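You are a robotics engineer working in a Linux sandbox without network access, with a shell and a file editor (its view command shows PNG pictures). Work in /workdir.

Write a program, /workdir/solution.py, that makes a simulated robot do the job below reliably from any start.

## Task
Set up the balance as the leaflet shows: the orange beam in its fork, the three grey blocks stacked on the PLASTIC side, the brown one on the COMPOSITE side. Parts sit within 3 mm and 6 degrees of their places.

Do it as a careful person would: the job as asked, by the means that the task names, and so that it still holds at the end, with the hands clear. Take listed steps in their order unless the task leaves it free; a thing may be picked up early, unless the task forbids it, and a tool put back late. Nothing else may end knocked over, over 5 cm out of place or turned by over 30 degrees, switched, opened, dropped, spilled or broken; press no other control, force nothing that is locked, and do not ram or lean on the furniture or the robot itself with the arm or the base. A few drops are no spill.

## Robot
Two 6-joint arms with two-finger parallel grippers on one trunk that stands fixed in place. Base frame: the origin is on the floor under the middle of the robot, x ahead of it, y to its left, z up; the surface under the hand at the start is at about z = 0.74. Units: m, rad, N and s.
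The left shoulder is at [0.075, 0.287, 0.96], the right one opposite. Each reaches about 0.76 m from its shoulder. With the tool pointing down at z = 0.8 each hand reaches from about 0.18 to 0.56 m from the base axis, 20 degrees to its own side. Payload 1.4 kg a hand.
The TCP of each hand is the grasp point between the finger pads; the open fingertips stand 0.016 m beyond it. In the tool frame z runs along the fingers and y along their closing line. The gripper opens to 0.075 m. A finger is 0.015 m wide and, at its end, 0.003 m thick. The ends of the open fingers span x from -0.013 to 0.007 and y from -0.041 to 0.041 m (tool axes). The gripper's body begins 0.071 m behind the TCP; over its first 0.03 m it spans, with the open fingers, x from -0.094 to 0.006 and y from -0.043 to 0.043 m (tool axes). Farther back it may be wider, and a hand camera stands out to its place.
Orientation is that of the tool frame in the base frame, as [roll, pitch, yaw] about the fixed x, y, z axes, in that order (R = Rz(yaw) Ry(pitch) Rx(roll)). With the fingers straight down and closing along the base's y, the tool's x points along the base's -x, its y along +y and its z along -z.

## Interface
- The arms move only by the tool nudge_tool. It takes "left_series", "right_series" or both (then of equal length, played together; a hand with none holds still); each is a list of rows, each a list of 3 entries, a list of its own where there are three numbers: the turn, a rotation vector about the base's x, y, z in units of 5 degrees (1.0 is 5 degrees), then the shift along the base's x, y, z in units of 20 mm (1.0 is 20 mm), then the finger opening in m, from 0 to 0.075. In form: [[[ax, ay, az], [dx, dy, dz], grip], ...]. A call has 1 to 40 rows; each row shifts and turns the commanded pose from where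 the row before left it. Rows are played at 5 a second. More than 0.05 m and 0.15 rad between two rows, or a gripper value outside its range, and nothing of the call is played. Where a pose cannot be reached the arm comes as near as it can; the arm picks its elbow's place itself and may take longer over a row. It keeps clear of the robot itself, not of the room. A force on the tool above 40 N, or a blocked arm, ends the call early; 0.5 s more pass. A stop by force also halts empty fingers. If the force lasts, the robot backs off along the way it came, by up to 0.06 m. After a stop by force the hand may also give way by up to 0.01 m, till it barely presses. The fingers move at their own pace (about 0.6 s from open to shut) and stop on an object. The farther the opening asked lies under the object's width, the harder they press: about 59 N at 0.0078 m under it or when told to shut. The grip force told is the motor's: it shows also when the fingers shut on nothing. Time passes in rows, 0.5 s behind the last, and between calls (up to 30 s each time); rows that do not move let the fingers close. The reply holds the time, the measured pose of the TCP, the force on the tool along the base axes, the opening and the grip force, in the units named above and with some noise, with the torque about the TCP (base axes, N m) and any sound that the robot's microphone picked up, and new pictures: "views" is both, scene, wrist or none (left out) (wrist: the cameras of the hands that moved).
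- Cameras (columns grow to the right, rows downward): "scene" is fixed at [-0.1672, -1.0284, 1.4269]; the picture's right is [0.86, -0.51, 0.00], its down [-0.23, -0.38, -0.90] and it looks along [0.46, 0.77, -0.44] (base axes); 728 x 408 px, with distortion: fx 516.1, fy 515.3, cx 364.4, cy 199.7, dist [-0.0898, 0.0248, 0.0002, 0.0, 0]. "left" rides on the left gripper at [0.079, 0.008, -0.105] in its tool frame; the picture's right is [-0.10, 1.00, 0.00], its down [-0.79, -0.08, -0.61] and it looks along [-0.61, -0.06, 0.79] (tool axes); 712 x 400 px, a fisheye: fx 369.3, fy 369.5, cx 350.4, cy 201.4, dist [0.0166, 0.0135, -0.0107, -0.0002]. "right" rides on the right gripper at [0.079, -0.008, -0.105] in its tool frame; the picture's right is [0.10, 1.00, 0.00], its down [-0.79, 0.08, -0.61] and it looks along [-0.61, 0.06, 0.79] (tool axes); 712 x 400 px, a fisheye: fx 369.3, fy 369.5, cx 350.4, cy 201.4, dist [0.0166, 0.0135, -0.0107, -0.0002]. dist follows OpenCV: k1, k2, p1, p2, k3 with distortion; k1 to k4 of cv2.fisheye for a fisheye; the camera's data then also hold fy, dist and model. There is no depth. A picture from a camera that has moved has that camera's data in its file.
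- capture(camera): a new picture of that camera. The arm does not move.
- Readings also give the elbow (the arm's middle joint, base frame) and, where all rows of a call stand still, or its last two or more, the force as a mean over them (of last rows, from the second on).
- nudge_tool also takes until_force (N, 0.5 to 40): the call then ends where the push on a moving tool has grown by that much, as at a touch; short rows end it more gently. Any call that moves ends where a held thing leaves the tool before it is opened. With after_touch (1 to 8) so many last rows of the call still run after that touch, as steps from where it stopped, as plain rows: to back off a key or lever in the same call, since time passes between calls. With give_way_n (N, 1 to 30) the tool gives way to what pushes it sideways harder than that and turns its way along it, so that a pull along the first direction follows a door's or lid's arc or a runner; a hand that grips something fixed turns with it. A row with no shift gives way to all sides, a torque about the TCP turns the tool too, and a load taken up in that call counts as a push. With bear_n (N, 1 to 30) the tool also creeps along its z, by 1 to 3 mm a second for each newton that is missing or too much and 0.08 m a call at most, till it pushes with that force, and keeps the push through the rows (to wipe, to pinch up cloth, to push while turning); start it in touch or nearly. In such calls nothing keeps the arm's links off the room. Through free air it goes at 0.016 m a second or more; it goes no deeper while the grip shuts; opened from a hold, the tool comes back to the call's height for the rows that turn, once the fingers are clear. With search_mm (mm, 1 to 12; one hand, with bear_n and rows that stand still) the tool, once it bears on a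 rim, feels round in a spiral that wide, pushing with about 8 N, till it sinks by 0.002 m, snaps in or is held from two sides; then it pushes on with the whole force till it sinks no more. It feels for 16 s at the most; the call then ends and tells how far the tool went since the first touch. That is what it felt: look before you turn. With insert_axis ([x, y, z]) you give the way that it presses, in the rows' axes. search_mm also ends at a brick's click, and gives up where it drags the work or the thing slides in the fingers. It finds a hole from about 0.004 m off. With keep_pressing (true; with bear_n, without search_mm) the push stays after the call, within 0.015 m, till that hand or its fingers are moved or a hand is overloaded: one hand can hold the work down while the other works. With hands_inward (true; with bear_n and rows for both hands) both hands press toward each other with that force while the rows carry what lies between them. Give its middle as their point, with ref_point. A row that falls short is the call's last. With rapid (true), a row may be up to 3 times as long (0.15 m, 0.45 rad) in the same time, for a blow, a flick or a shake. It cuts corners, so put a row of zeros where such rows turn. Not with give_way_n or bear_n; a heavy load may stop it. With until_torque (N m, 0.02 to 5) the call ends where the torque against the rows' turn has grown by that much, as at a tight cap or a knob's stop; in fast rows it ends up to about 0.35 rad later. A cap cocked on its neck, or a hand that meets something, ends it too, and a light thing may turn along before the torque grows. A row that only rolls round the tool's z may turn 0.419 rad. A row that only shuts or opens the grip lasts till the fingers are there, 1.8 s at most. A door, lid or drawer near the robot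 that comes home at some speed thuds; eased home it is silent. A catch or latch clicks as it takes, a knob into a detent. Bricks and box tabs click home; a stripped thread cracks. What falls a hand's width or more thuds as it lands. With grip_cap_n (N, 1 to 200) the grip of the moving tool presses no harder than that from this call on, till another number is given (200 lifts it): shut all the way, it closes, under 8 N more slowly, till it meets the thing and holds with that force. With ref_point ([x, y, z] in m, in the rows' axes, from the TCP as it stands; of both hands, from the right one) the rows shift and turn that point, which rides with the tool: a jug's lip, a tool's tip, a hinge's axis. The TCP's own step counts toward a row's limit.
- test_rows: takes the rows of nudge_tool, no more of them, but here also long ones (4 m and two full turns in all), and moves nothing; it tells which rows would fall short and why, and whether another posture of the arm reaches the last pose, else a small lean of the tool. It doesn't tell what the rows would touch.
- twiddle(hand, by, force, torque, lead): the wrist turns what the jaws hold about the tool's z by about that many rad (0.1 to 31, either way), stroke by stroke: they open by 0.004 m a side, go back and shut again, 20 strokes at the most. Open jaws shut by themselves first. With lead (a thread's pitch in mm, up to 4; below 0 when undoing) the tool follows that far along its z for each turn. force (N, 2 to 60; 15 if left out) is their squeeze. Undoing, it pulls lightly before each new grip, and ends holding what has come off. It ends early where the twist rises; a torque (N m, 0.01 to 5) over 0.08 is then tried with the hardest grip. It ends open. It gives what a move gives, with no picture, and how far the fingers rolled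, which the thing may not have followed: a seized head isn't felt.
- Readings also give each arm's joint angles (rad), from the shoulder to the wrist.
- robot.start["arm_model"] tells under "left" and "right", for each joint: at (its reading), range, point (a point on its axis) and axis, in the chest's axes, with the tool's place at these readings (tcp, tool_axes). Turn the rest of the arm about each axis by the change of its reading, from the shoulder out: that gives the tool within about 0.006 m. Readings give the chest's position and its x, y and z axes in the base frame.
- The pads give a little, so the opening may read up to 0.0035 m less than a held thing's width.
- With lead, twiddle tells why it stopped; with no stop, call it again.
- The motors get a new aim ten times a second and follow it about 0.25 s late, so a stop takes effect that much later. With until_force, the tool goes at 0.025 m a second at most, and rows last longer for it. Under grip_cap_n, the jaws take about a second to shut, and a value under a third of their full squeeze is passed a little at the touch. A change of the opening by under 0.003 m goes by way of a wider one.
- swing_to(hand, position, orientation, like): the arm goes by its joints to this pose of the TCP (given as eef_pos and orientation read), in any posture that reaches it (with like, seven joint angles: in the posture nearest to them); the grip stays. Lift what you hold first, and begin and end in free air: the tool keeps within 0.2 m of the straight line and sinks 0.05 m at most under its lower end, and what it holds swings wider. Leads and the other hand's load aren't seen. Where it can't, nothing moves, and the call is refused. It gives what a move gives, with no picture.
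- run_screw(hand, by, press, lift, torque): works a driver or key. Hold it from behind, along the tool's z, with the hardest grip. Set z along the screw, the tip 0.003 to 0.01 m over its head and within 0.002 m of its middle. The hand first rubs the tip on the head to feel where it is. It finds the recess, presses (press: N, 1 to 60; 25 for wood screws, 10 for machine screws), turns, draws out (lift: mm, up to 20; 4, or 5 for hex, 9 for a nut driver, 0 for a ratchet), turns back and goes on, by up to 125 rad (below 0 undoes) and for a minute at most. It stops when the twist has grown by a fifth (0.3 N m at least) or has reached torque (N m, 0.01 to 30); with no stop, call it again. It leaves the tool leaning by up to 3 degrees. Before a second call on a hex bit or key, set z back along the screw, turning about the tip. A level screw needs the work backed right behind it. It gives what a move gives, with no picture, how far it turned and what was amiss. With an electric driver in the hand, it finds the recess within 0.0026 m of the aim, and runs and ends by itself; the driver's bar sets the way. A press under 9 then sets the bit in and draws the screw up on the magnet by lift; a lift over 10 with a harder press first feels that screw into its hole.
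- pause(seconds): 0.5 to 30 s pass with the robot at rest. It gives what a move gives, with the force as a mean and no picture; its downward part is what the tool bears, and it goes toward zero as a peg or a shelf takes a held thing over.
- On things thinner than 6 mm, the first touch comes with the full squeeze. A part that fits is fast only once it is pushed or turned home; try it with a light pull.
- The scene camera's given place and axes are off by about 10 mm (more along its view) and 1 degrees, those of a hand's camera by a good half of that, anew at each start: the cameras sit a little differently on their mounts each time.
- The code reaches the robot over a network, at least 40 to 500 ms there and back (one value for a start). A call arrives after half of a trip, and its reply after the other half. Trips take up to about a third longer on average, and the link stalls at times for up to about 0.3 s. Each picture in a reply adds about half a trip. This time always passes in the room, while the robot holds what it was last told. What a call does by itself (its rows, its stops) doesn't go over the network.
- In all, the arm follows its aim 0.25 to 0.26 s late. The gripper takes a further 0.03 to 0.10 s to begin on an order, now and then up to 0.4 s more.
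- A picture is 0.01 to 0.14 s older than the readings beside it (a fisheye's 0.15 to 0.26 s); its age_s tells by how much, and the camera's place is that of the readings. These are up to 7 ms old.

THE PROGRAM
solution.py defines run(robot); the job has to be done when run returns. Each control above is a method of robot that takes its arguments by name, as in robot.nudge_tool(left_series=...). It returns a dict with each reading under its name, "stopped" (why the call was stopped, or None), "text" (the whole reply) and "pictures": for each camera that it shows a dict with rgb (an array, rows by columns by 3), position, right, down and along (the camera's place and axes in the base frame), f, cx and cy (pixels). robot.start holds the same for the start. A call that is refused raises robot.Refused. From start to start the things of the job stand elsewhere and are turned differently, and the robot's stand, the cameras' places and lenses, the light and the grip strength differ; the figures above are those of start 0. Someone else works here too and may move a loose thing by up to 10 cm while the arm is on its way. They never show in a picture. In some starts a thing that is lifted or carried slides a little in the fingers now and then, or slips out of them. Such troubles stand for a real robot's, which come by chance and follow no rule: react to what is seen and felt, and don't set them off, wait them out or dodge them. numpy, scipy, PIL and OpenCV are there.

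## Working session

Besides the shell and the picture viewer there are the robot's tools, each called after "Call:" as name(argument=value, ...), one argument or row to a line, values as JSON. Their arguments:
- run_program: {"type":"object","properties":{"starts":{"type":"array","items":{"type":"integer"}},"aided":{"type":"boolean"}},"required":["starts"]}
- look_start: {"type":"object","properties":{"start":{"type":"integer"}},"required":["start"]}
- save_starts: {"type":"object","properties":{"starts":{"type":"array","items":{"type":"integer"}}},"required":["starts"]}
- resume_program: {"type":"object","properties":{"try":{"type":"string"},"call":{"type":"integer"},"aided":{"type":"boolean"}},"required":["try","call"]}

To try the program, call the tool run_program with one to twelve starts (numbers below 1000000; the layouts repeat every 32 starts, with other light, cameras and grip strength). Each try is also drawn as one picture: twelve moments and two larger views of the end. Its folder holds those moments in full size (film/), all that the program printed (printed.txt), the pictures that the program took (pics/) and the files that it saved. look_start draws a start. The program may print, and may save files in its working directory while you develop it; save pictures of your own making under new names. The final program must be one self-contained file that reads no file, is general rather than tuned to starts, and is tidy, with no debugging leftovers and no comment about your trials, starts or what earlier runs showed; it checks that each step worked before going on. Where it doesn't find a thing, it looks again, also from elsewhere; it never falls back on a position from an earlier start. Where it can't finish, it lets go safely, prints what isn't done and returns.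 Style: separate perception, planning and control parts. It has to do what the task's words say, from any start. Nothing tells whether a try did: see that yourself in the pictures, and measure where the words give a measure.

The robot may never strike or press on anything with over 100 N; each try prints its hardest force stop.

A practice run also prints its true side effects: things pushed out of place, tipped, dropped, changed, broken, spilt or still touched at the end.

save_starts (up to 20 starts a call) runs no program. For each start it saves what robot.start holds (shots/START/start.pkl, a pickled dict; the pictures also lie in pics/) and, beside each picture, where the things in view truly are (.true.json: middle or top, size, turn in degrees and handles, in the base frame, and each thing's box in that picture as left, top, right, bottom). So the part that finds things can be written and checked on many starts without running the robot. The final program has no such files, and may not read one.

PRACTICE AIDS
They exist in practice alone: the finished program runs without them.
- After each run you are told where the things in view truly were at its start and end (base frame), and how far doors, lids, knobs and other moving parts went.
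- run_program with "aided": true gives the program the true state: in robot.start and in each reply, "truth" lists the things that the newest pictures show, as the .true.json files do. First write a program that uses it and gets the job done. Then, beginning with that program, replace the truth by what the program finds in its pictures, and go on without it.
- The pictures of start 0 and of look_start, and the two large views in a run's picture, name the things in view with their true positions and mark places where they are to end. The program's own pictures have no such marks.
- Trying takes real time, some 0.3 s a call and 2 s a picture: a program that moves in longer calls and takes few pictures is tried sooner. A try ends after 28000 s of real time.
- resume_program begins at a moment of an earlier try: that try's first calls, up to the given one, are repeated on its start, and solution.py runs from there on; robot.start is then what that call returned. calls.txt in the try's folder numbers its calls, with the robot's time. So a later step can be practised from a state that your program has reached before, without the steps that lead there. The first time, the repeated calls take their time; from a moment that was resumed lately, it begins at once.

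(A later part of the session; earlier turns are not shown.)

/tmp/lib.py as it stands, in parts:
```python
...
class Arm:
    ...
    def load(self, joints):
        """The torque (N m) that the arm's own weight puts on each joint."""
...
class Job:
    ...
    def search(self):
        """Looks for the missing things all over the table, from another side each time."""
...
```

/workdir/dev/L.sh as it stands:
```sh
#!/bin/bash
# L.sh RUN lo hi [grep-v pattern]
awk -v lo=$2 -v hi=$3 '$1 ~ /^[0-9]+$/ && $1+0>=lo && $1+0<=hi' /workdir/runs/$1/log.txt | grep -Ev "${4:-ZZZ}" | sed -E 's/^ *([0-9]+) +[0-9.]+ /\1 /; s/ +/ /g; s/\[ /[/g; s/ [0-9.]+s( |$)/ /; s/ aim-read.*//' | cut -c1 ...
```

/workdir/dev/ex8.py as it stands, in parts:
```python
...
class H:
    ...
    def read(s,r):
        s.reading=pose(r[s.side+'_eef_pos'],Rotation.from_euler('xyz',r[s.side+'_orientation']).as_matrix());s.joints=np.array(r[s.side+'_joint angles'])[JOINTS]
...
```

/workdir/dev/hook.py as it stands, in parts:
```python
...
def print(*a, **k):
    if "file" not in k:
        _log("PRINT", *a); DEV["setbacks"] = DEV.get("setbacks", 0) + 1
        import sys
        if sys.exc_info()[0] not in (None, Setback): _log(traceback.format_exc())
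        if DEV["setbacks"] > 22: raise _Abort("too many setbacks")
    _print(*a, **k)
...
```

```bash
cd /workdir; export OMP_NUM_THREADS=1; dev/L.sh 024_start102 17 37; python - <<'E'
import pickle, numpy as np
np.set_printoptions(precision=1,suppress=True,linewidth=200)
d=pickle.load(open('runs/024_start102/dev.pkl','rb'))
for o in d['obs']:
    if 28<=o['n']<=66 and o['truth']:
        print(o['n'],' | '.join(f"{t['name'][:10]} {[round(1e3*x,1) for x in t.get('centre',t.get('top',[]))]} {t.get('yaw')} {t.get('tilt')}" for t in o['truth'] if any(k in t['name'] for k in ['stand','beam'])))
for n,k,r in d['calls']:
    if 29<=n<=60: print(n, np.array(r['left_eef_pos'])*1e3, r['left_wrist_force'], np.round(r['left_joint angles'],2).tolist(), np.array(r['left_elbow'])*1e3)
E
cat src/h_hand.py
```

```text
17 look r [-2.8 0.1 1.1 0.2 0. 0. ] st:0.99/175 br:0.98/166 gr:1.00/186 be:0.95/503 gr:0.97/69 gr:0.98/186 
18 move [0.7 0.1 -2.4 0.4 -0. 0.1]
18 fetch the beam in its fork
18 choose_pick left beam at [610.4 345.2 812. ] grasp 3 turned 180 
18 route [293.4 370.2 999.8] [293.4 370.2 999.8] [481.4 387.3 850.8] -> [481.4 387.3 800.8] 
21 look l [-0.3 -0.9 -1. 0.4 0.7 -0.3] be:1.00/427 
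22 move [-0.7 -1.1 -0.1 -0.2 0.3 0.1]
23 look l [-0.2 -0.2 -0.3 -0. -0.1 0. ] be:0.99/376 
23 align True [-0.9 -1.5 -0.5 0.4 0.2 0.2] 
24 move [0.3 0.8 -0.4 -0.1 -0.3 0. ]
25 look l [0.1 -0.2 0. 0.1 0.1 -0.1] be:1.00/305 
25 align True [0.7 0.5 -0.5 0.4 -0.1 0.1] 
25 take left beam 
26 shut 52.3 
27 move [-0.2 -1.1 2.1 0.2 -0.2 -0.1]
28 look l [-0. -0. 0. 0. -0. -0.] be:0.98/282 inhand [0.5 0.2 0. 0.6 -0.1 0.2]
28 deliver left the beam in its fork
28 route [493.4 399.9 792.2] [493.4 399.9 912.2] [580.1 123.3 912.2] -> [580.1 123.3 819.5] 
30 look l [1.5 0.2 -1.4 -0.2 -0.2 0.4] st:0.90/481 be:0.99/283 inhand [0.7 0.2 -0.4 0.6 -0.2 0.1]
31 move [0.4 -0.4 0.5 0.1 0.2 -0.3]
32 look l [-0.1 -0.6 0.1 -0.1 0.1 -0. ] st:0.98/521 be:1.00/283 inhand [0.8 0.2 -0.6 0.5 -0.1 0.1]
32 align True [0.9 0.1 0.3 0.2 0.3 -0.2] 
33 move [0.7 -1.4 -1.2 -0.3 0.2 -0.1]
34 move [0.6 -0.7 -2.6 -0.2 0.1 0. ]
35 move [-0.1 -0. -0.2 -0. 0.1 -0.1]
36 look l [0.6 0.7 0.2 0. 0.1 -0. ] st:0.98/498 be:1.00/283 inhand [0.8 0.2 -0.7 0.5 -0.1 0. ]
36 align True [-0.8 -0.2 -0.8 -0.5 0.1 -0.5] 
37 move [0.8 6.3 14.9 1.9 -0.9 -0.2]
28 orange bea [607.0, 389.0, 814.0] 142.0 0 | balance st [627.0, 40.0, 796.0] -90.0 0
30 orange bea [624.0, 40.0, 935.0] 90.0 0 | balance st [627.0, 40.0, 796.0] -90.0 0
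32 orange bea [627.0, 39.0, 843.0] 90.0 1 | balance st [627.0, 40.0, 796.0] -90.0 0
36 orange bea [627.0, 40.0, 834.0] 90.0 0 | balance st [627.0, 40.0, 796.0] -90.0 0
40 orange bea [636.0, 37.0, 833.0] 90.0 3 | balance st [627.0, 40.0, 796.0] -90.0 0
44 orange bea [637.0, 37.0, 833.0] 91.0 4 | balance st [627.0, 40.0, 796.0] -90.0 0
48 orange bea [637.0, 36.0, 833.0] 91.0 5 | balance st [627.0, 40.0, 796.0] -90.0 0
54 orange bea [627.0, 41.0, 857.0] 90.0 1 | balance st [627.0, 40.0, 796.0] -90.0 0
56 orange bea [623.0, 38.0, 857.0] 89.0 0 | balance st [627.0, 40.0, 796.0] -90.0 0
59 orange bea [626.0, 41.0, 839.0] 90.0 1 | balance st [627.0, 40.0, 796.0] -90.0 0
61 orange bea [628.0, 40.0, 843.0] 90.0 0 | balance st [627.0, 40.0, 796.0] -90.0 0
64 orange bea [627.0, 40.0, 834.0] 90.0 0 | balance st [627.0, 40.0, 796.0] -90.0 0
66 orange bea [626.0, 40.0, 816.0] 90.0 0 | balance st [627.0, 40.0, 796.0] -90.0 0
29 [587.5 165.8 909.7] [-8.3, 2.3, -4.1] [0.27, 0.74, 0.0, 1.15, 0.68, 1.69, 0.19] [ 252.3  248.7 1156.9]
31 [591.1 165.3 818. ] [0.3, 0.1, 0.2] [0.27, 0.85, 0.0, 1.33, 0.38, 1.69, 0.19] [ 271.9  242.1 1136.1]
33 [590.2 168.2 809.1] [2.1, -1.4, 1.0] [0.27, 0.86, 0.0, 1.35, 0.36, 1.69, 0.18] [ 272.8  243.4 1130.4]
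34 [590.8 168.9 808. ] [-6.7, 2.1, -1.5] [0.26, 0.87, 0.0, 1.34, 0.37, 1.69, 0.18] [ 273.2  242.1 1130.6]
35 [591.6 168.8 809.4] [-0.5, -0.5, -2.6] [0.26, 0.87, 0.0, 1.34, 0.37, 1.68, 0.18] [ 275.1  242.5 1132.8]
37 [599.2 163.7 803.6] [-1.1, 0.7, 1.4] [0.27, 0.88, 0.0, 1.35, 0.3, 1.68, 0.19] [ 274.8  239.  1125.7]
38 [599.5 163.  802.7] [-0.2, 1.4, 3.5] [0.27, 0.88, 0.0, 1.36, 0.29, 1.69, 0.2] [ 274.8  239.  1125.7]
39 [599.3 162.9 802.2] [-0.7, 2.1, 3.9] [0.27, 0.88, 0.0, 1.36, 0.29, 1.69, 0.2] [ 274.8  239.  1125.7]
41 [598.8 162.3 800.4] [-2.1, 2.9, 4.5] [0.27, 0.88, 0.0, 1.37, 0.27, 1.69, 0.21] [ 274.8  239.  1125.7]
42 [598.5 162.4 800.4] [-1.7, 1.5, 5.0] [0.27, 0.88, 0.0, 1.36, 0.28, 1.69, 0.21] [ 274.8  239.  1125.7]
43 [598.4 162.6 800.1] [-1.4, 1.1, 6.2] [0.27, 0.88, 0.0, 1.36, 0.29, 1.68, 0.2] [ 276.1  239.  1125.7]
45 [598.1 162.8 800.6] [-4.9, 2.3, 6.4] [0.27, 0.89, 0.0, 1.34, 0.32, 1.69, 0.2] [ 277.3  240.1 1124.1]
46 [598.1 162.7 798.7] [-0.5, -0.1, 7.6] [0.27, 0.89, 0.0, 1.35, 0.3, 1.69, 0.2] [ 277.3  240.1 1124.1]
47 [597.5 162.7 797.9] [0.2, 1.0, 8.2] [0.27, 0.89, 0.0, 1.35, 0.3, 1.7, 0.2] [ 277.3  240.1 1124.1]
49 [596.9 163.8 798.3] [-2.4, 1.3, 8.7] [0.27, 0.92, 0.0, 1.28, 0.39, 1.69, 0.2] [ 280.6  239.1 1117.4]
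50 [603.4 162.6 799.4] [1.4, -1.4, -0.2] [0.26, 0.92, 0.0, 1.3, 0.34, 1.68, 0.21] [ 280.9  241.  1119. ]
51 [602.7 163.1 798.9] [0.8, -0.8, 0.8] [0.26, 0.92, 0.0, 1.3, 0.34, 1.68, 0.21] [ 280.9  241.  1119. ]
52 [583.9 172.6 810.7] [1.7, -0.8, -5.2] [0.27, 0.89, 0.0, 1.25, 0.51, 1.71, 0.2] [ 279.7  243.6 1126. ]
53 [590.5 166.8 832. ] [-0.7, 0.5, -3.3] [0.27, 0.86, 0.0, 1.24, 0.51, 1.69, 0.19] [ 272.4  243.1 1132.6]
55 [587.1 163.8 832.6] [-11.4, 3.3, -2.2] [0.27, 0.87, 0.0, 1.21, 0.55, 1.69, 0.18] [ 274.2  238.7 1129.9]
57 [588.8 166.7 815. ] [-6.2, 1.2, -1.5] [0.27, 0.91, 0.0, 1.2, 0.53, 1.69, 0.17] [ 281.4  238.9 1122.3]
58 [591.1 169.2 816.5] [3.5, -1.4, -3.2] [0.26, 0.9, 0.0, 1.22, 0.51, 1.69, 0.18] [ 277.8  241.  1123.8]
60 [592.7 167.1 819.5] [-3.2, 0.9, -3.1] [0.26, 0.9, 0.0, 1.2, 0.52, 1.69, 0.18] [ 277.8  240.9 1125.1]


# ======================================================================================================================
# Control: one hand
# ======================================================================================================================

class Setback(Exception):
    """A step has not gone as planned; the job goes on from a new look at how things stand."""


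def camera_pose(picture):
    axes = np.array([picture["right"], picture["down"], picture["along"]]).T
    return pose(picture["position"], Rotation.from_matrix(axes).as_matrix())


def paced(poses, pace):
    """One pose a row along the stretch, eased at both ends, and at most `pace` (m) apart."""
    lengths = [np.hypot(distance(a, b), 0.2 * np.linalg.norm(turn_vector(inverse(a) @ b)))
               for a, b in zip(poses, poses[1:])]
    marks = np.r_[0, np.cumsum(lengths)]
    count = int(marks[-1] / pace + 2 * min(1, marks[-1] / pace)) + 1
    speeds = np.minimum(np.minimum(np.arange(count) + 1, count - np.arange(count)), 3)
    places = np.interp(marks[-1] * np.cumsum(speeds) / speeds.sum(), marks, np.arange(len(poses)))
    return [blend(poses[k], poses[k + 1], place - k) for place in places for k in [min(int(place), len(poses) - 2)]]


class Drive:
    """The soft joints of an arm. A joint only moves once its aim leads it by more than its friction and its play."""

    PLAY = np.array([2.7, 0, 0, 0, 1.5, 1.0]) * 1e-3       # rad to either side, between a motor and its link
    FRICTION = np.array([4.2, 0, 8.2, 4.8, 6.5, 6]) * 1e-3  # rad to either side, between an aim and its motor
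    FRICTION_PER_LOAD = np.array([0, 1.75, 0, 0, 0, 0]) * 1e-3
    GIVE = np.array([0, 18, 18, 160, 160, 160]) * 1e-3      # rad for each N m of what the hand carries
    CLEAR_STEP = 3e-3                                       # rad; a smaller step is not driven in full

    def __init__(self, arm, reading):
        self.arm = arm
        self.motors = self.links = self.aim = arm.solve([reading])[0]
        self.bias = np.zeros(6)  # the lead at which a joint is in the middle between its two ways
        self.weight, self.centre = 0.0, np.zeros(3)  # of what is carried, in N and in the tool's frame

    def sag(self, joints):
        tools, points, axes = self.arm.chain(joints)
        return self.GIVE * (np.cross(apply(tools, self.centre[None]) - points, (0, 0, -self.weight)) * axes).sum(2)

    def _leads(self, joints):
        return self.bias - self.sag(joints)

    def _widths(self, joints):
        return self.PLAY + self.FRICTION + self.FRICTION_PER_LOAD * np.abs(self.arm.load(joints))

    def aims(self, path):
        """The aims that take the links along a path of joint angles, and the way in which each moves at its end."""
        leads, widths = self._leads(path), self._widths(path)
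        ways, aims = 0.5 * np.clip((self.aim - self.links - leads[0]) / widths[0], -1, 1), []
        for joints, step, width in zip(path + leads, np.diff(path, axis=0, prepend=[self.links]), widths):
            ways = np.clip(ways + step / self.CLEAR_STEP, -1, 1)
            aims.append(joints + ways * width)
        return np.array(aims), ways

    def update(self, aim, reading, ways):
        """Takes in where the motors have got to."""
        before, self.aim, self.motors = self.links, *self.arm.solve([aim, reading])
        self.links = np.clip(self.links, self.motors - self.PLAY, self.motors + self.PLAY)
        width, lead = self._widths(self.links[None])[0], self.aim - self.links - self._leads(self.links[None])[0]
        slid = (np.abs(ways) == 1) & (np.abs(self.links - before) > self.CLEAR_STEP)
        self.bias += 0.7 * (lead - np.where(slid, ways * width, np.clip(lead, -width, width)))


class Hand:
    """Moves one arm and takes its pictures. `tool` is where the hand truly is, `aim` what the arm was last told."""

    ROWS = 40  # the most that a call takes

    def __init__(self, robot, side):
        self.robot, self.side, self.sign = robot, side, 1 if side == "left" else -1
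        self.arm = Arm(robot.start, side)
        self.calibration = Calibration(self.arm)
        self.tool = Body(None, np.eye(4), name="hand")
        self.grip = FULL_OPENING
        self.aim = self._pose_in(robot.start)
        self.drive = Drive(self.arm, self.aim)
        self._read(robot.start, np.zeros(6))
        self.mount = inverse(self.aim) @ camera_pose(robot.start["pictures"][side])
        self.camera = Body(None, self.mount, self.tool)

    @property
    def shoulder(self):
        return self.arm.points[0] + (*self.calibration.errors[18:], 0)

    def aloft(self, x=0.29, y=0.39):
        """A pose high over the table, so far out to the arm's own side; as given, it is where the hand is parked."""
        return self.calibration.tool(tool_pose((x, y * self.sign, 1.0)))

    def _pose_in(self, reply):
        rotation = Rotation.from_euler("xyz", reply[self.side + "_orientation"])
        return pose(reply[self.side + "_eef_pos"], rotation.as_matrix())

    def _read(self, reply, ways):
        self.drive.update(self.aim, self._pose_in(reply), ways)
        self.reading = self.arm.chain(self.drive.links[None])[0][0]
        self.width = reply[self.side + "_width"]
        self.tool.shape, self.tool.local = hand_shape(round(self.width / MM)), self.calibration.tool(self.reading)

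    def _play(self, aims, ways=np.zeros(6)):
        """Sends the arm through these commanded poses, one a row."""
        rows = []
        for aim in aims:
            for part in paced([self.aim, aim], 0.012) if distance(self.aim, aim) > 0.045 else [aim]:
                change = np.r_[turn_vector(part @ inverse(self.aim)) / (5 * DEG), (part - self.aim)[:3, 3] / (20 * MM)]
                rows.append([change[:3].tolist(), change[3:].tolist(), float(self.grip)])
                self.aim = part
        for first in range(0, len(rows), self.ROWS):
            try:
                reply = self.robot.nudge_tool(**{self.side + "_series": rows[first:first + self.ROWS]}, views="none")
            except self.robot.Refused as refusal:
                reply = {**self.robot.pause(seconds=0.5), "stopped": str(refusal)}
            if reply["stopped"]:
                self.aim = self._pose_in(reply)
                self._read(reply, np.zeros(6))
                raise Setback(f"the {self.side} arm was stopped ({reply['stopped']})")
        self._read(reply, ways)

    def picture(self):
        return View(self.robot.capture(camera=self.side)["pictures"][self.side], self.camera)

    def find_mount(self):
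        """Finds how the camera sits on the hand, from where it shows the open fingers."""
        Fit(self.picture(), [self.tool], [self.tool], {self.camera: (self.mount, spread((3.5, 3.5, 6), 0.35))}, 200)

    def shut(self):
        self.grip = 0.0
        self._play([self.aim])

    def bear(self, thing):
        """Allows for the thing's weight from the next move on."""
        self.drive.weight, self.drive.centre = WEIGHTS[thing.name], apply(thing.local, CENTRES[thing.shape])[0]

    def let_go(self, opening):
        """Opens the fingers, and at once takes back what the arm was lifting, so that it does not spring up."""
        joints = self.drive.aim + self.drive.sag(self.drive.links[None])
        self.grip, self.drive.weight = opening, 0.0
        self._play(self.arm.chain(joints)[0][[0, 0]])

    def wait(self, rows=3):
        self._play([self.aim] * rows)

    def follow(self, stretches, pace):
        """Moves the tool along these stretches of true poses, easing through the corners between them."""
        tools = [self.tool.pose]
        for stretch in stretches:
            tools += paced([tools[-1], *stretch[1:]], pace)
        joints = self.calibration.joints(tools)
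        aims, ways = self.drive.aims(self.drive.links + joints[1:] - joints[0])
        self._play(self.arm.chain(aims[[*range(len(aims)), -1]])[0], ways)

    def move(self, body, goals, pace=6 * MM):
        """Takes the body, which is the tool or the thing in it, through these poses on straight lines."""
        tools = [self.tool.pose] + [goal @ inverse(body.pose) @ self.tool.pose for goal in goals]
        self.follow([line(start, end) for start, end in zip(tools, tools[1:])], pace)

    def settle(self, body, goal, tolerance, tries=4):
        """Brings the body to the goal by the arm's readings; slight turns are let be."""
        for _ in range(tries):
            error = twist_between(goal, body.pose)
            if (np.abs(error) < tolerance).all():
                break
            self.move(body, [stepped(goal, error * (np.abs(error) < 0.4 * tolerance) * (0, 0, 0, 1, 1, 1))])
```

```bash
cd /workdir/dev; cat v.py | head -40; python v.py 2 024_start102:36,40,48,54; ls ../runs/024_start102/ ../runs/024_start102/film
```

```text
from rp import *
ims=[]
for a in sys.argv[2:]:
    r,ns=a.split(':');R=Run(r)
    ims+=[R.show(n,'after',z=0.9 if sys.argv[1][0]=='3' else 1.3,plain='p' in sys.argv[1]) for n in eval(ns+',')]
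sheet(ims,int(sys.argv[1][0]))
../runs/024_start102/:
calls.txt
dev.pkl
film
film.png
log.txt
pics
printed.txt
solution.py

../runs/024_start102/film:
00_0s.png
01_36s.png
02_58s.png
03_93s.png
04_118s.png
05_142s.png
06_183s.png
07_223s.png
08_297s.png
09_373s.png
10_451s.png
11_549s.png
```

View /tmp/a.png

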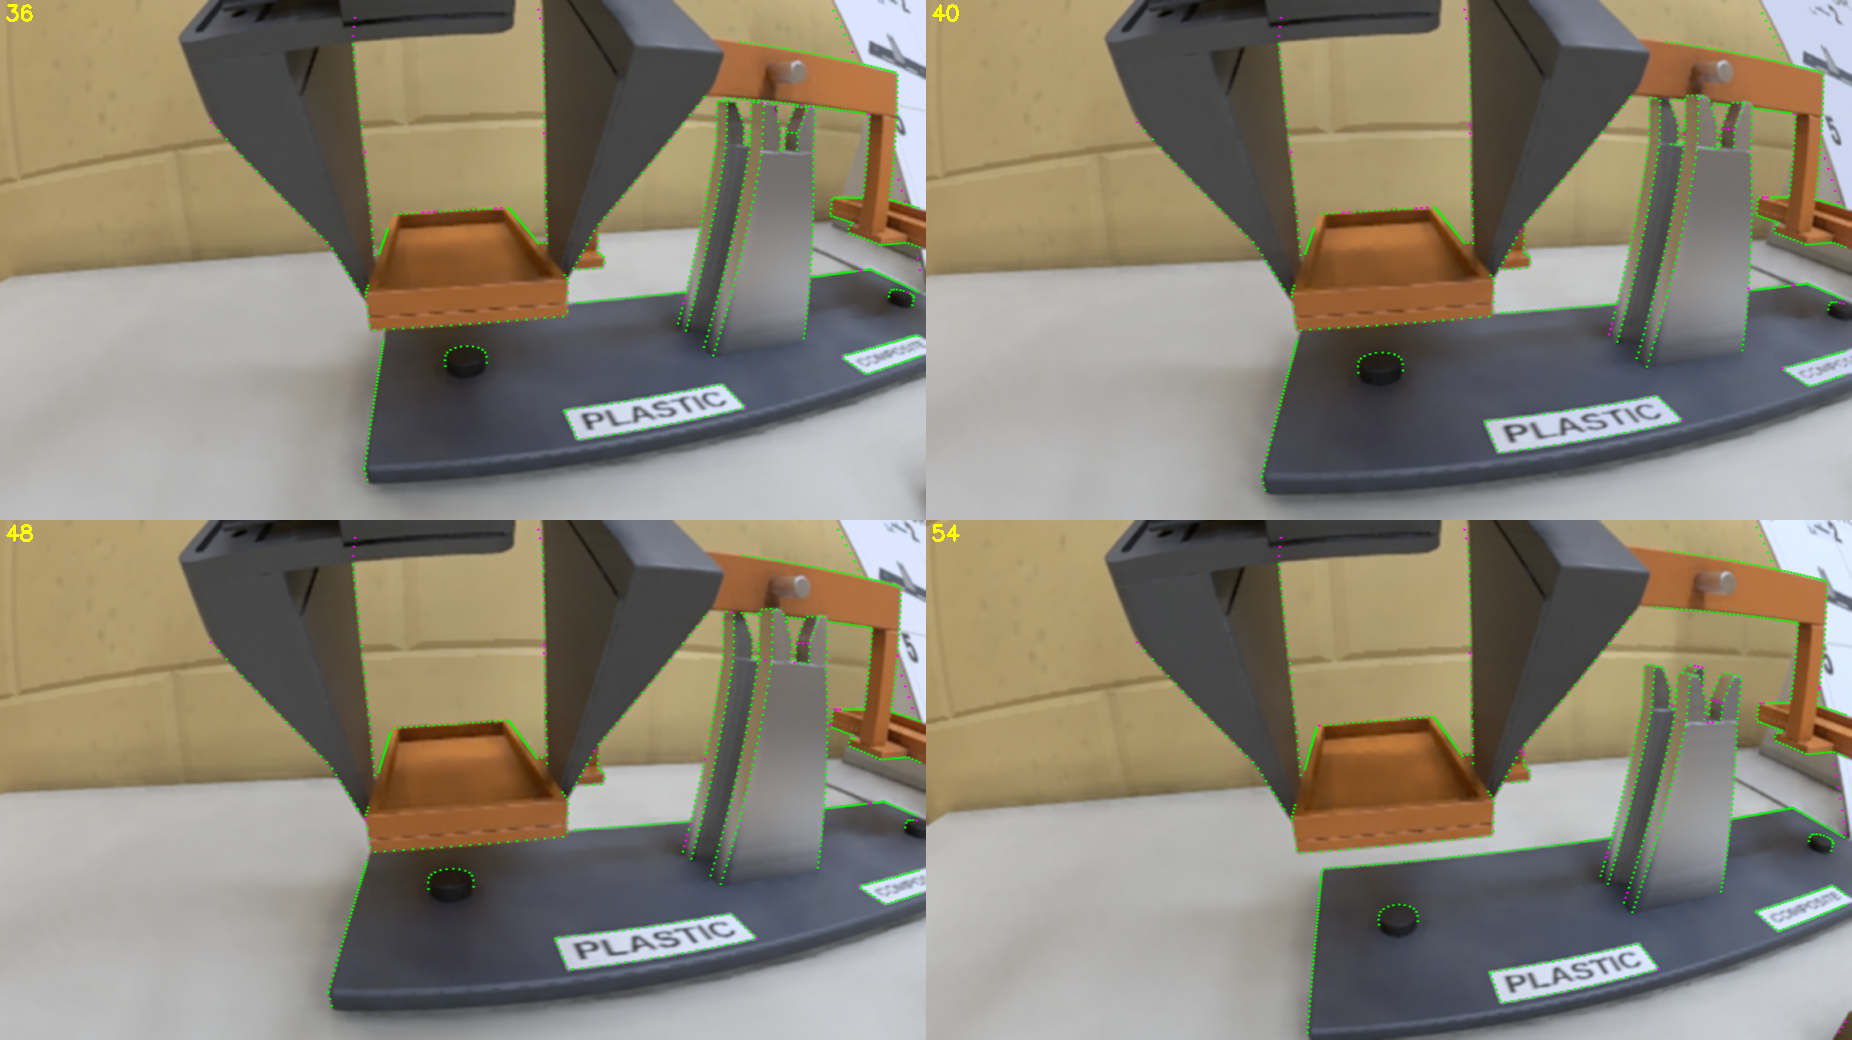

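View /workdir/runs/024_start102/film/04_118s.png

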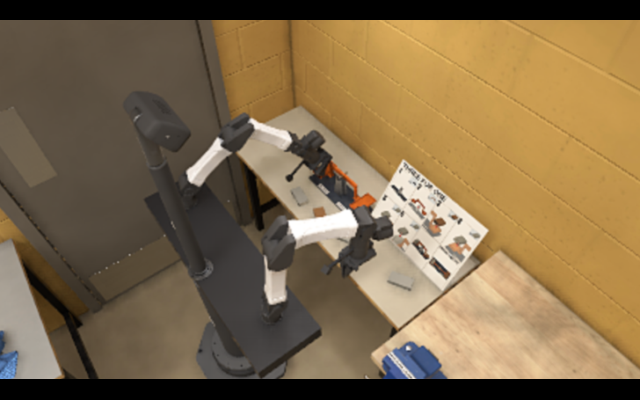

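```bash
cd /workdir; cat src/b_shapes.py; grep -n "^  3[5-9]\|^  4[0-9]" runs/024_start102/log.txt | head -5
```

```text
# ======================================================================================================================
# The shapes of the parts and of a hand
# ======================================================================================================================

TABLE = 0.74                          # height of the table top
BLOCK_SIZE = np.array([90, 45, 20])
TRAY_ARM = 125                        # from the beam's pin to the middle of a tray
TRAY_FLOOR, TRAY_RIM = -68, -61       # heights from the pin's axis
TRAY_PLAY = 1.2                       # of a block to either side, between a tray's walls
SEAT_HEIGHT = 98                      # of the seated pin's axis over the table
FULL_TILT = 4                         # degrees, of the beam when a tray rests on its bumper
FULL_OPENING = 75 * MM


def block_shape():
    return Shape([box(*np.outer(BLOCK_SIZE, (-0.5, 0.5)), "plain", 2)])


def beam_shape():
    """x runs along the beam and y along its pin; the origin is the middle of the pin."""
    solids = [box((-86.5, 86.5), (-5, 5), (-11, 11), "orange", 1.2), prism(circle(0, 0, 4), 1, -21, 21)]
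    for end in (1, -1):
        solids += [box((end * 74.5, end * 86.5), (-5, 5), (TRAY_FLOOR, -11), "orange", 1.2),
                   box((end * 74.5, end * 98.5), (-12, 12), (-72, TRAY_FLOOR), "orange", 0.7),
                   box((end * 98.5, end * 151.5), (-49, 49), (-72, TRAY_RIM), "orange", 0.8)]
    return Shape(solids)


def stand_shape():
    """x runs from PLASTIC to COMPOSITE and the labels lie at -y; the origin is on the table under the fork."""
    solids = [box((-160, 160), (-55, 55), (3.4, 11), "dark", 2.1), box((-160, 160), (-55, 55), (0, 3.5))]
    for side in (1, -1):
        solids += [prism([(-26, 11), (26, 11), (14, 94), (-14, 94)], 1, side * 8, side * 16, "plain", 0.45),
                   prism(circle(side * TRAY_ARM, 0, 8.1), 2, 11, 16.3, "dark"),
                   box((side * 33, side * 95), (-51, -35), (11.15, 11.35), "white")]
        solids += [prism([(way * x, z) for x, z in ((4.4, 94), (14, 94), (14, 112), (9.2, 112), (4.4, 101.5))],
                         1, side * 8, side * 16, "plain", 0.45) for way in (1, -1)]
    return Shape(solids)


def leaflet_shape():
    """A card that leans back toward +y; the origin is the middle of its lower edge."""
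    return Shape([prism([(0, 0), (153, 264.5), (154, 264), (1, 0)], 0, -210, 210, "page")], spacing=8)


@functools.lru_cache(16)
def hand_shape(opening_mm):
    """The gripper in its tool frame, with the fingers so far apart."""
    sections = [(16, -3.5, 5.5, 0, 3), (-9.75, -28.6, 4.9, 0.7, 7.9),
                (-35, -55.1, 5.1, 3.3, 18.2), (-52, -65, 5.6, 0, 24.6)]
    solids = [box((-85, 6), (-43, 43), (-90, -69))]
    for side in (1, -1):
        rings = [[(x, side * (opening_mm / 2 + y), z) for x, y in rectangle((front, back), (inner, outer))]
                 for z, front, back, inner, outer in sections]
        solids += [Solid(lower, upper, "dark") for lower, upper in zip(rings, rings[1:])]
        solids.append(box((-94, 7), (side * opening_mm / 2, side * (opening_mm / 2 + 25)), (-69, -52)))
    return Shape(solids)


FINGERTIP = np.array([5.5, 0, 16]) * MM  # the corner that is lowest when the tool leans
WRIST = Shape([box((-86, -2), (-42, 42), (-280, -90)), box((-2, 72), (-20, 20), (-135, -100)),
               box((72, 118), (-30, 30), (-140, -90))], spacing=5)  # with the camera and its bracket
BLOCK, BEAM, STAND, LEAFLET = block_shape(), beam_shape(), stand_shape(), leaflet_shape()
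WEIGHTS = {"beam": 1.2, "brown": 0.6, "grey": 0.2}  # N
CENTRES = {BEAM: np.array([[0, 0, -45 * MM]]), BLOCK: np.zeros((1, 3))}  # of mass
37:  35  103.7 move       [-0.1 -0.  -0.2 -0.   0.1 -0.1] aim-read [15.8 -4.4 20.4] 0.0s
38:  36  103.7   look l [ 0.6  0.7  0.2  0.   0.1 -0. ] st:0.98/498 be:1.00/283 0.4s  inhand [ 0.8  0.2 -0.7  0.5 -0.1  0. ]
39:  36  103.7 align True [-0.8 -0.2 -0.8 -0.5  0.1 -0.5] 0.4s
40:  37  106.5 move       [ 0.8  6.3 14.9  1.9 -0.9 -0.2] aim-read [ 0.6 -5.5 -7. ] 0.0s
41:  38  108.5 move       [ 1.3  6.7 14.6  2.1 -1.   0.1] aim-read [ -7.8  -2.9 -15.6] 0.0s
```

```bash
cd /workdir; export OMP_NUM_THREADS=1; python - <<'E'
import pickle, numpy as np, glob, re
np.set_printoptions(precision=1,suppress=True,linewidth=200)
d=pickle.load(open('runs/024_start97/dev.pkl','rb'))
for o in d['obs']:
    if o['n']>=137:
        th=o['after']['things']
        print(o['n'], [ (i, (t[1][:3,3]*1e3).round(1).tolist(), i in o['seen']) for i,t in enumerate(th) if t[0]=='grey' and t[2] is not None and t[2]>=2 and th[t[2]-2][0]=='beam'])
# beam descents
cnt=0;bad=[]
for f in sorted(glob.glob('runs/02[0-4]*/log.txt')):
    L=open(f).read().split('\n'); on=False; al=0
    for l in L:
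        if 'deliver' in l: on='beam in its fork' in l; al=0; first=True
        if 'release' in l or 'recover' in l: on=False
        if on and ' align ' in l: al+=1
        if on and al==2 and ' move ' in l and first:
            first=False; v=[float(x) for x in re.search(r'\[(.*?)\]',l).group(1).split()]
            cnt+=1
            if abs(v[2])>4 or abs(v[1])>2.5: bad.append((f.split('/')[1],l.split()[0],v))
print(cnt); [print(b) for b in bad]
E
cat src/f_scene.py
```

```text
137 [(1, [-124.8, -0.7, -58.1], False)]
139 [(1, [-124.8, -0.8, -58.0], True)]
142 [(1, [-124.9, -0.7, -58.0], True)]
146 [(1, [-124.9, -0.7, -58.0], False)]
148 [(1, [-124.9, -0.7, -58.0], False)]
151 [(1, [-124.9, -0.7, -58.0], False), (4, [-124.9, -1.3, -38.2], True)]
155 [(1, [-124.9, -0.7, -58.0], False), (4, [-124.9, -1.3, -38.2], False)]
157 [(1, [-124.9, -0.7, -58.0], False), (4, [-124.9, -1.3, -38.2], False)]
159 [(1, [-124.9, -0.7, -58.0], False), (4, [-124.9, -1.3, -38.2], False)]
162 [(1, [-124.9, -0.7, -58.0], False), (4, [-124.9, -1.3, -38.2], False)]
164 [(1, [-124.9, -0.7, -58.0], False), (4, [-124.9, -1.3, -38.2], False)]
166 [(1, [-124.9, -0.7, -58.0], False), (4, [-124.9, -1.3, -38.2], False)]
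168 [(1, [-124.9, -0.7, -58.0], False), (4, [-124.9, -1.3, -38.2], False)]
171 [(1, [-124.9, -0.7, -58.0], False), (4, [-124.9, -1.3, -38.2], False)]
175 [(1, [-124.9, -0.7, -58.0], False), (4, [-124.9, -1.3, -38.2], False)]
177 [(1, [-124.9, -0.7, -58.0], False), (4, [-124.9, -1.3, -38.2], False)]
179 [(1, [-124.9, -0.7, -58.0], False), (4, [-124.9, -1.3, -38.2], False)]
182 [(1, [-124.9, -0.7, -58.0], False), (4, [-124.9, -1.3, -38.2], False)]
184 [(1, [-124.9, -0.7, -58.0], False), (4, [-124.9, -1.3, -38.2], False)]
186 [(1, [-124.9, -0.7, -58.0], False), (4, [-125.2, -2.1, -37.8], True)]
188 [(1, [-124.9, -0.7, -58.0], False), (4, [-125.0, -2.1, -37.9], True)]
191 [(1, [-124.9, -0.7, -58.0], False), (4, [-124.8, -2.5, -37.7], True)]
195 [(1, [-124.9, -0.7, -58.0], False), (4, [-124.8, -2.4, -37.8], True)]
198 [(1, [-124.9, -0.7, -58.0], False), (4, [-124.8, -2.4, -37.8], False), (5, [-124.2, 1.2, -18.2], True)]
201 [(1, [-124.9, -0.7, -58.0], False), (4, [-124.8, -2.4, -37.8], False), (5, [-124.4, 0.6, -18.0], True)]
82
('022_start78', '41', [-1.3, 0.9, 8.6, 1.0, 1.1, -0.5])
('022_start87', '134', [1.3, 2.0, 14.5, 1.5, -0.5, 0.0])
('022_start87', '253', [0.6, -0.1, -4.2, -0.6, -0.6, 0.0])
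('023_start67', '47', [-1.4, -2.8, 0.2, -0.5, 0.3, -0.0])
('024_start102', '37', [0.8, 6.3, 14.9, 1.9, -0.9, -0.2])


# ======================================================================================================================
# Perception: the state of the job, kept up to date from picture to picture
# ======================================================================================================================

SHAPES = {"stand": STAND, "leaflet": LEAFLET, "beam": BEAM, "brown": BLOCK, "grey": BLOCK}
WANTED = {"stand": 1, "leaflet": 1, "beam": 1, "brown": 1, "grey": 3}
CERTAIN, SURE, FAIR = 0.9, 0.8, 0.6  # shares of matched edge points
ALL_YAWS = np.arange(0, 180, 6) * DEG
LEAFLET_YAWS = np.arange(-110, -69, 4) * DEG  # it faces the robot


def seat(tilt=0.0):
    """The beam's place in the stand's frame; a tilt (degrees) above zero lowers the COMPOSITE tray."""
    return stepped(np.eye(4), twist((0, 0, SEAT_HEIGHT), (0, tilt, 0)))


def tray_place(end, level=0):
    """A block's place in the beam's frame, on the tray at this end (1 or -1) with so many blocks under it."""
    return flat_pose(end * TRAY_ARM * MM, 0, (TRAY_FLOOR + BLOCK_SIZE[2] * (level + 0.5)) * MM, np.pi / 2)


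def lying_flat(local):
    """A block's pose in the beam's frame, brought flat onto the nearest level of a stack."""
    level = max(0, round((local[2, 3] / MM - TRAY_FLOOR) / BLOCK_SIZE[2] - 0.5))
    return flat_pose(*local[:2, 3], tray_place(1, level)[2, 3], yaw_of(local))


def flat_on_table(thing):
    return thing.shape.on_table(*thing.pose[:2, 3], yaw_of(thing.pose))


def is_askew(thing):
    """Whether a loose thing lies other than upright on the table, as it may after a fall."""
    return thing.parent is None and not within(thing, flat_on_table(thing), twist(5, 3))


def prior_of(thing, doubted=False):
    """Where the thing should be, given what bears it, and how far off it may well be; more so once it is doubted."""
    if is_askew(thing):
        return thing.local, spread(4, 3) if doubted else spread(1.5, 1)
    if thing.parent is None:
        return flat_on_table(thing), spread((6, 6, 0.1), (0.05, 0.05, 5))
    if thing.parent.shape is STAND:
        return seat(), spread((0.7, 2.5, 0.5), (0.5, 4, 1.9))
    if thing.parent.shape is BEAM:
        play = 4 if doubted else 0.7
        return lying_flat(thing.local), spread((play, play, 0.2), (0.2, 0.2, play))
    return thing.local, carried_over(spread((5, 1, 5), (1.5, 6, 1.5)) if doubted else spread(0.35, 0.35), thing.local)


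def share_shown(view, thing, bodies):
    """The share of the thing that the picture should show, 0 if it is too far away to tell much."""
    if distance(view.camera.pose, thing.pose) > (0.6 if thing.shape is BLOCK else 0.85):
        return 0.0
    return view.unhidden(thing, thing.shape.points[::5], bodies).mean()


class Ground:
    """The rectangle of table that is known to be there: under the things found, and as far out as it was seen bare."""

    CELL, MIDDLE = 0.01, 150

    def __init__(self, frame):
        self.frame = frame
        self.bare = np.zeros((2 * self.MIDDLE, 2 * self.MIDDLE), bool)
        self.box = np.full((2, 2), self.MIDDLE)

    @property
    def bounds(self):
        """The low and the high corner, in the ground's frame."""
        return (self.box - self.MIDDLE) * self.CELL

    def _cells(self, points):
        return np.round(apply(inverse(self.frame), points)[:, :2] / self.CELL).astype(int) + self.MIDDLE

    def add_thing(self, thing):
        cells = np.vstack([self.box, self._cells(apply(thing.pose, thing.shape.corners))])
        self.box = np.array([cells.min(0), cells.max(0)])

    def add_bare(self, points):
        self.bare[tuple(self._cells(points).T)] = True
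        for axis, (end, way) in itertools.product((0, 1), enumerate((-1, 1))):
            strips = np.moveaxis(self.bare, axis, 0)[:, slice(*self.box[:, 1 - axis])].mean(1)
            while strips[self.box[end, axis] + way * np.arange(2, 7)].max() > 0.7:
                self.box[end, axis] += way

    def insets(self, points, widened_to=None):
        """How far the points lie inside the left, near, right and far side; these may be moved out to more points."""
        corners = self.bounds
        if widened_to is not None:
            corners = np.vstack([corners, apply(inverse(self.frame), widened_to)[:, :2]])
        flat = apply(inverse(self.frame), points)[..., :2]
        return np.concatenate([flat - corners.min(0), corners.max(0) - flat], -1)


class Scene:
    """The things found so far. Each one's parent is what bears it: the stand, the beam, a hand, or None (the table)."""

    def __init__(self):
        self.things = []
        self.ground = None

    @property
    def present(self):
        return [thing for thing in self.things if not thing.lost]

    def named(self, name):
        return [thing for thing in self.present if thing.name == name]

    def one(self, name):
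        return next(iter(self.named(name)), None)

    def load_of(self, hand):
        return next((thing for thing in self.present if thing.parent is hand.tool), None)

    def covered(self, thing):
        """Whether another block lies on this one, which then shows too little of itself to be measured."""
        return any(other.parent is thing.parent and other.shape is thing.shape is BLOCK
                   and np.linalg.norm(other.pose[:3, 3] - thing.pose[:3, 3] - (0, 0, BLOCK_SIZE[2] * MM)) < 12 * MM
                   for other in self.present)

    def missing(self):
        return [name for name, count in WANTED.items() if len(self.named(name)) < count]

    def lose(self, thing):
        """Notes that the thing, and what it bore, is no longer where it was."""
        for other in [other for other in self.things if thing in other.lineage]:
            other.attach(None)
            other.lost = True

    @staticmethod
    def set_down(thing, bearer):
        """Notes that the thing, which hangs just over its bearer (None for the table), is let go."""
        thing.attach(bearer)
        if bearer is None:
            thing.local = flat_on_table(thing)
        elif thing.shape is BEAM:
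            thing.local = flat_pose(0, thing.local[1, 3], SEAT_HEIGHT * MM, wrapped(2 * yaw_of(thing.local)) / 2)
        else:
            thing.local = lying_flat(thing.local)

    def observe(self, hand, surveying=False):
        """Takes a picture with this hand's camera; returns the things that it confirms. A survey looks for more."""
        view = hand.picture()
        if not hand.calibration.begun and not self._find_stand(view, hand):
            return []
        seen = self._track(view, hand)
        stand = self.one("stand")
        if (stand not in seen and share_shown(view, stand, self.present + [hand.tool]) > 0.6
                and self._find_stand(view, hand)):
            seen = self._track(view, hand)
        seen += self._discover(view, hand)
        if surveying:
            self.ground.add_bare(TopView(view, self.present + [hand.tool]).bare_table())
            fallen = self._discover_fallen(view, hand)
            seen += fallen + self._discover(view, hand) if fallen else []
        return seen

    def _add(self, thing):
        """Takes in a thing that was found on the table, in place of a lost one of its kind."""
        lost = [other for other in self.things if other.lost and other.name == thing.name]
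        if lost:
            self.things.remove(min(lost, key=lambda other: distance(other.pose, thing.pose)))
        self.things.append(thing)
        self.ground = self.ground or Ground(thing.pose)
        self.ground.add_thing(thing)

    def _find_stand(self, view, hand):
        """Searches for the stand, by which the hands' true poses are told."""
        for place in TopView(view, [hand.tool]).candidates(STAND, np.arange(0, 180, 10) * DEG, 1, 0.15):
            found, known, unfitted, fits = Body(STAND, place, name="stand"), self.one("stand"), hand.tool.local, []
            for x, yaw in itertools.product((0, -25, 25), (0, 180)):
                found.local, hand.tool.local = stepped(place, twist((x, 0, 0), (0, 0, yaw))), unfitted
                priors = {hand.tool: hand.calibration.prior(hand.reading),
                          found: (found.local, spread((12, 12, 0.1), (0.05, 0.05, 6)))}
                fits += [Fit(view, [found], [found, hand.tool], priors, 60) for _ in range(2)]
            fit = max(fits, key=lambda fit: fit.merit)
            set_poses(fit.poses)
            if fit.match[found] < SURE or fit.seen[found] < 350:
                hand.tool.local = unfitted
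                return False
            if known is None:
                self._add(found)
            elif hand.calibration.begun and distance(known.pose, found.pose) > 0.02:
                known.local = found.local
            else:
                hand.tool.local = known.pose @ inverse(found.pose) @ hand.tool.local
            return True
        return False

    def _track(self, view, hand):
        """Refits the things in view and the hand's pose, and marks the loose things that are plainly gone."""
        bodies = self.present + [hand.tool]
        before = {body: body.local for body in bodies}
        priors = {thing: prior_of(thing) for thing in self.present if thing.shape not in (STAND, LEAFLET)}
        priors[hand.tool] = hand.calibration.prior(hand.reading)
        targets = [thing for thing in self.present
                   if thing.shape is not LEAFLET and not self.covered(thing)
                   and share_shown(view, thing, bodies) > 0.15]

        def fit_together(guesses):
            free = {body: prior for body, prior in priors.items() if body in targets or body is hand.tool}
            return Fit(view, targets, bodies, free, guesses)

        matches = fit_together(100).match if targets else {}
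        for thing in sorted(targets, key=lambda thing: len(thing.lineage)):
            if thing in priors and (matches[thing] < SURE or thing.parent is None):
                thing.local = before[thing]
                priors[thing] = prior_of(thing, doubted=True)
                matches[thing] = Fit(view, [thing], bodies, {thing: priors[thing]}, 200).match[thing]
            if matches[thing] < (SURE if is_askew(thing) else FAIR):
                thing.local = before[thing]
                targets.remove(thing)
                thing.lost = thing in priors and thing.parent is None and share_shown(view, thing, bodies) > 0.6
        if all(hand.tool in thing.lineage for thing in targets):
            hand.tool.local = before[hand.tool]
            return targets
        covariance = fit_together(0).covariance[hand.tool]
        hand.calibration.learn(hand.reading, hand.tool.local, covariance)
        return targets

    def _admit(self, thing, match, view, hand):
        """Takes in a fitted thing if the picture bears it out, one like it is missing and it could lie there."""
        bodies = self.present + [hand.tool, thing]
        if thing.shape is BLOCK:
            thing.name = block_colour(view, thing, bodies)
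        was_here = any(other.lost and distance(other.pose, thing.pose) < 10 * MM for other in self.things)
        if (match < (CERTAIN if is_askew(thing) else SURE) or thing.name not in self.missing()
                or share_shown(view, thing, bodies) < (0.3 if was_here or thing.shape is LEAFLET else 0.55)):
            return False
        gaps = {other: other.shape.clearance(thing.shape, inverse(other.pose) @ thing.pose) for other in self.things}
        height = apply(thing.pose, thing.shape.corners)[:, 2].min() - TABLE
        if min(height, *(gaps[other] for other in self.present)) < -6 * MM or min(height, *gaps.values()) > 6 * MM:
            return False
        if any(other.shape.gap(apply(inverse(other.pose), thing.pose[None, :3, 3]))[0] < 0 for other in self.present):
            return False
        self._add(thing)
        return True

    def _discover(self, view, hand):
        """Searches for the missing things, upright on the table."""
        found = []
        for name, yaws, count in (("leaflet", LEAFLET_YAWS, 6), ("beam", ALL_YAWS, 2), ("grey", ALL_YAWS, 10)):
            shape = SHAPES[name]
            if shape in map(SHAPES.get, self.missing()):
                places = [flat_on_table(thing) for thing in self.things if thing.lost and thing.shape is shape]
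                for place in TopView(view, self.present + [hand.tool]).candidates(shape, yaws, count) + places:
                    thing = Body(shape, place, name=name)
                    fit = Fit(view, [thing], self.present + [hand.tool, thing], {thing: prior_of(thing)}, 40)
                    found += [thing] if self._admit(thing, fit.match[thing], view, hand) else []
        return found

    def _discover_fallen(self, view, hand):
        """Searches for the things that were lost, in any stance and also on top of others."""
        lost, fits = {thing.shape: thing.name for thing in self.things if thing.lost}, []
        top = TopView(view, self.named("leaflet") + [hand.tool], self.present if lost else [])
        for shape, name in lost.items():
            cells = top.grid(20)
            near = np.linalg.norm(cells - view.camera.pose[:3, 3], axis=2) < 0.45
            area = near & (self.ground.insets(cells).min(2) > 0.01)
            for place in top.fallen_candidates(shape, area):
                thing = Body(shape, place, name=name)
                for tilt in (12, 5):
                    priors = {thing: (thing.local, spread(7, tilt))}
                    fit = Fit(view, [thing], self.present + [hand.tool, thing], priors, 80)
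                fits.append((fit.match[thing] + fit.merit / 1000, fit.match[thing], thing))
        fits.sort(key=lambda fit: -fit[0])
        return [thing for _, match, thing in fits if self._admit(thing, match, view, hand)]
```

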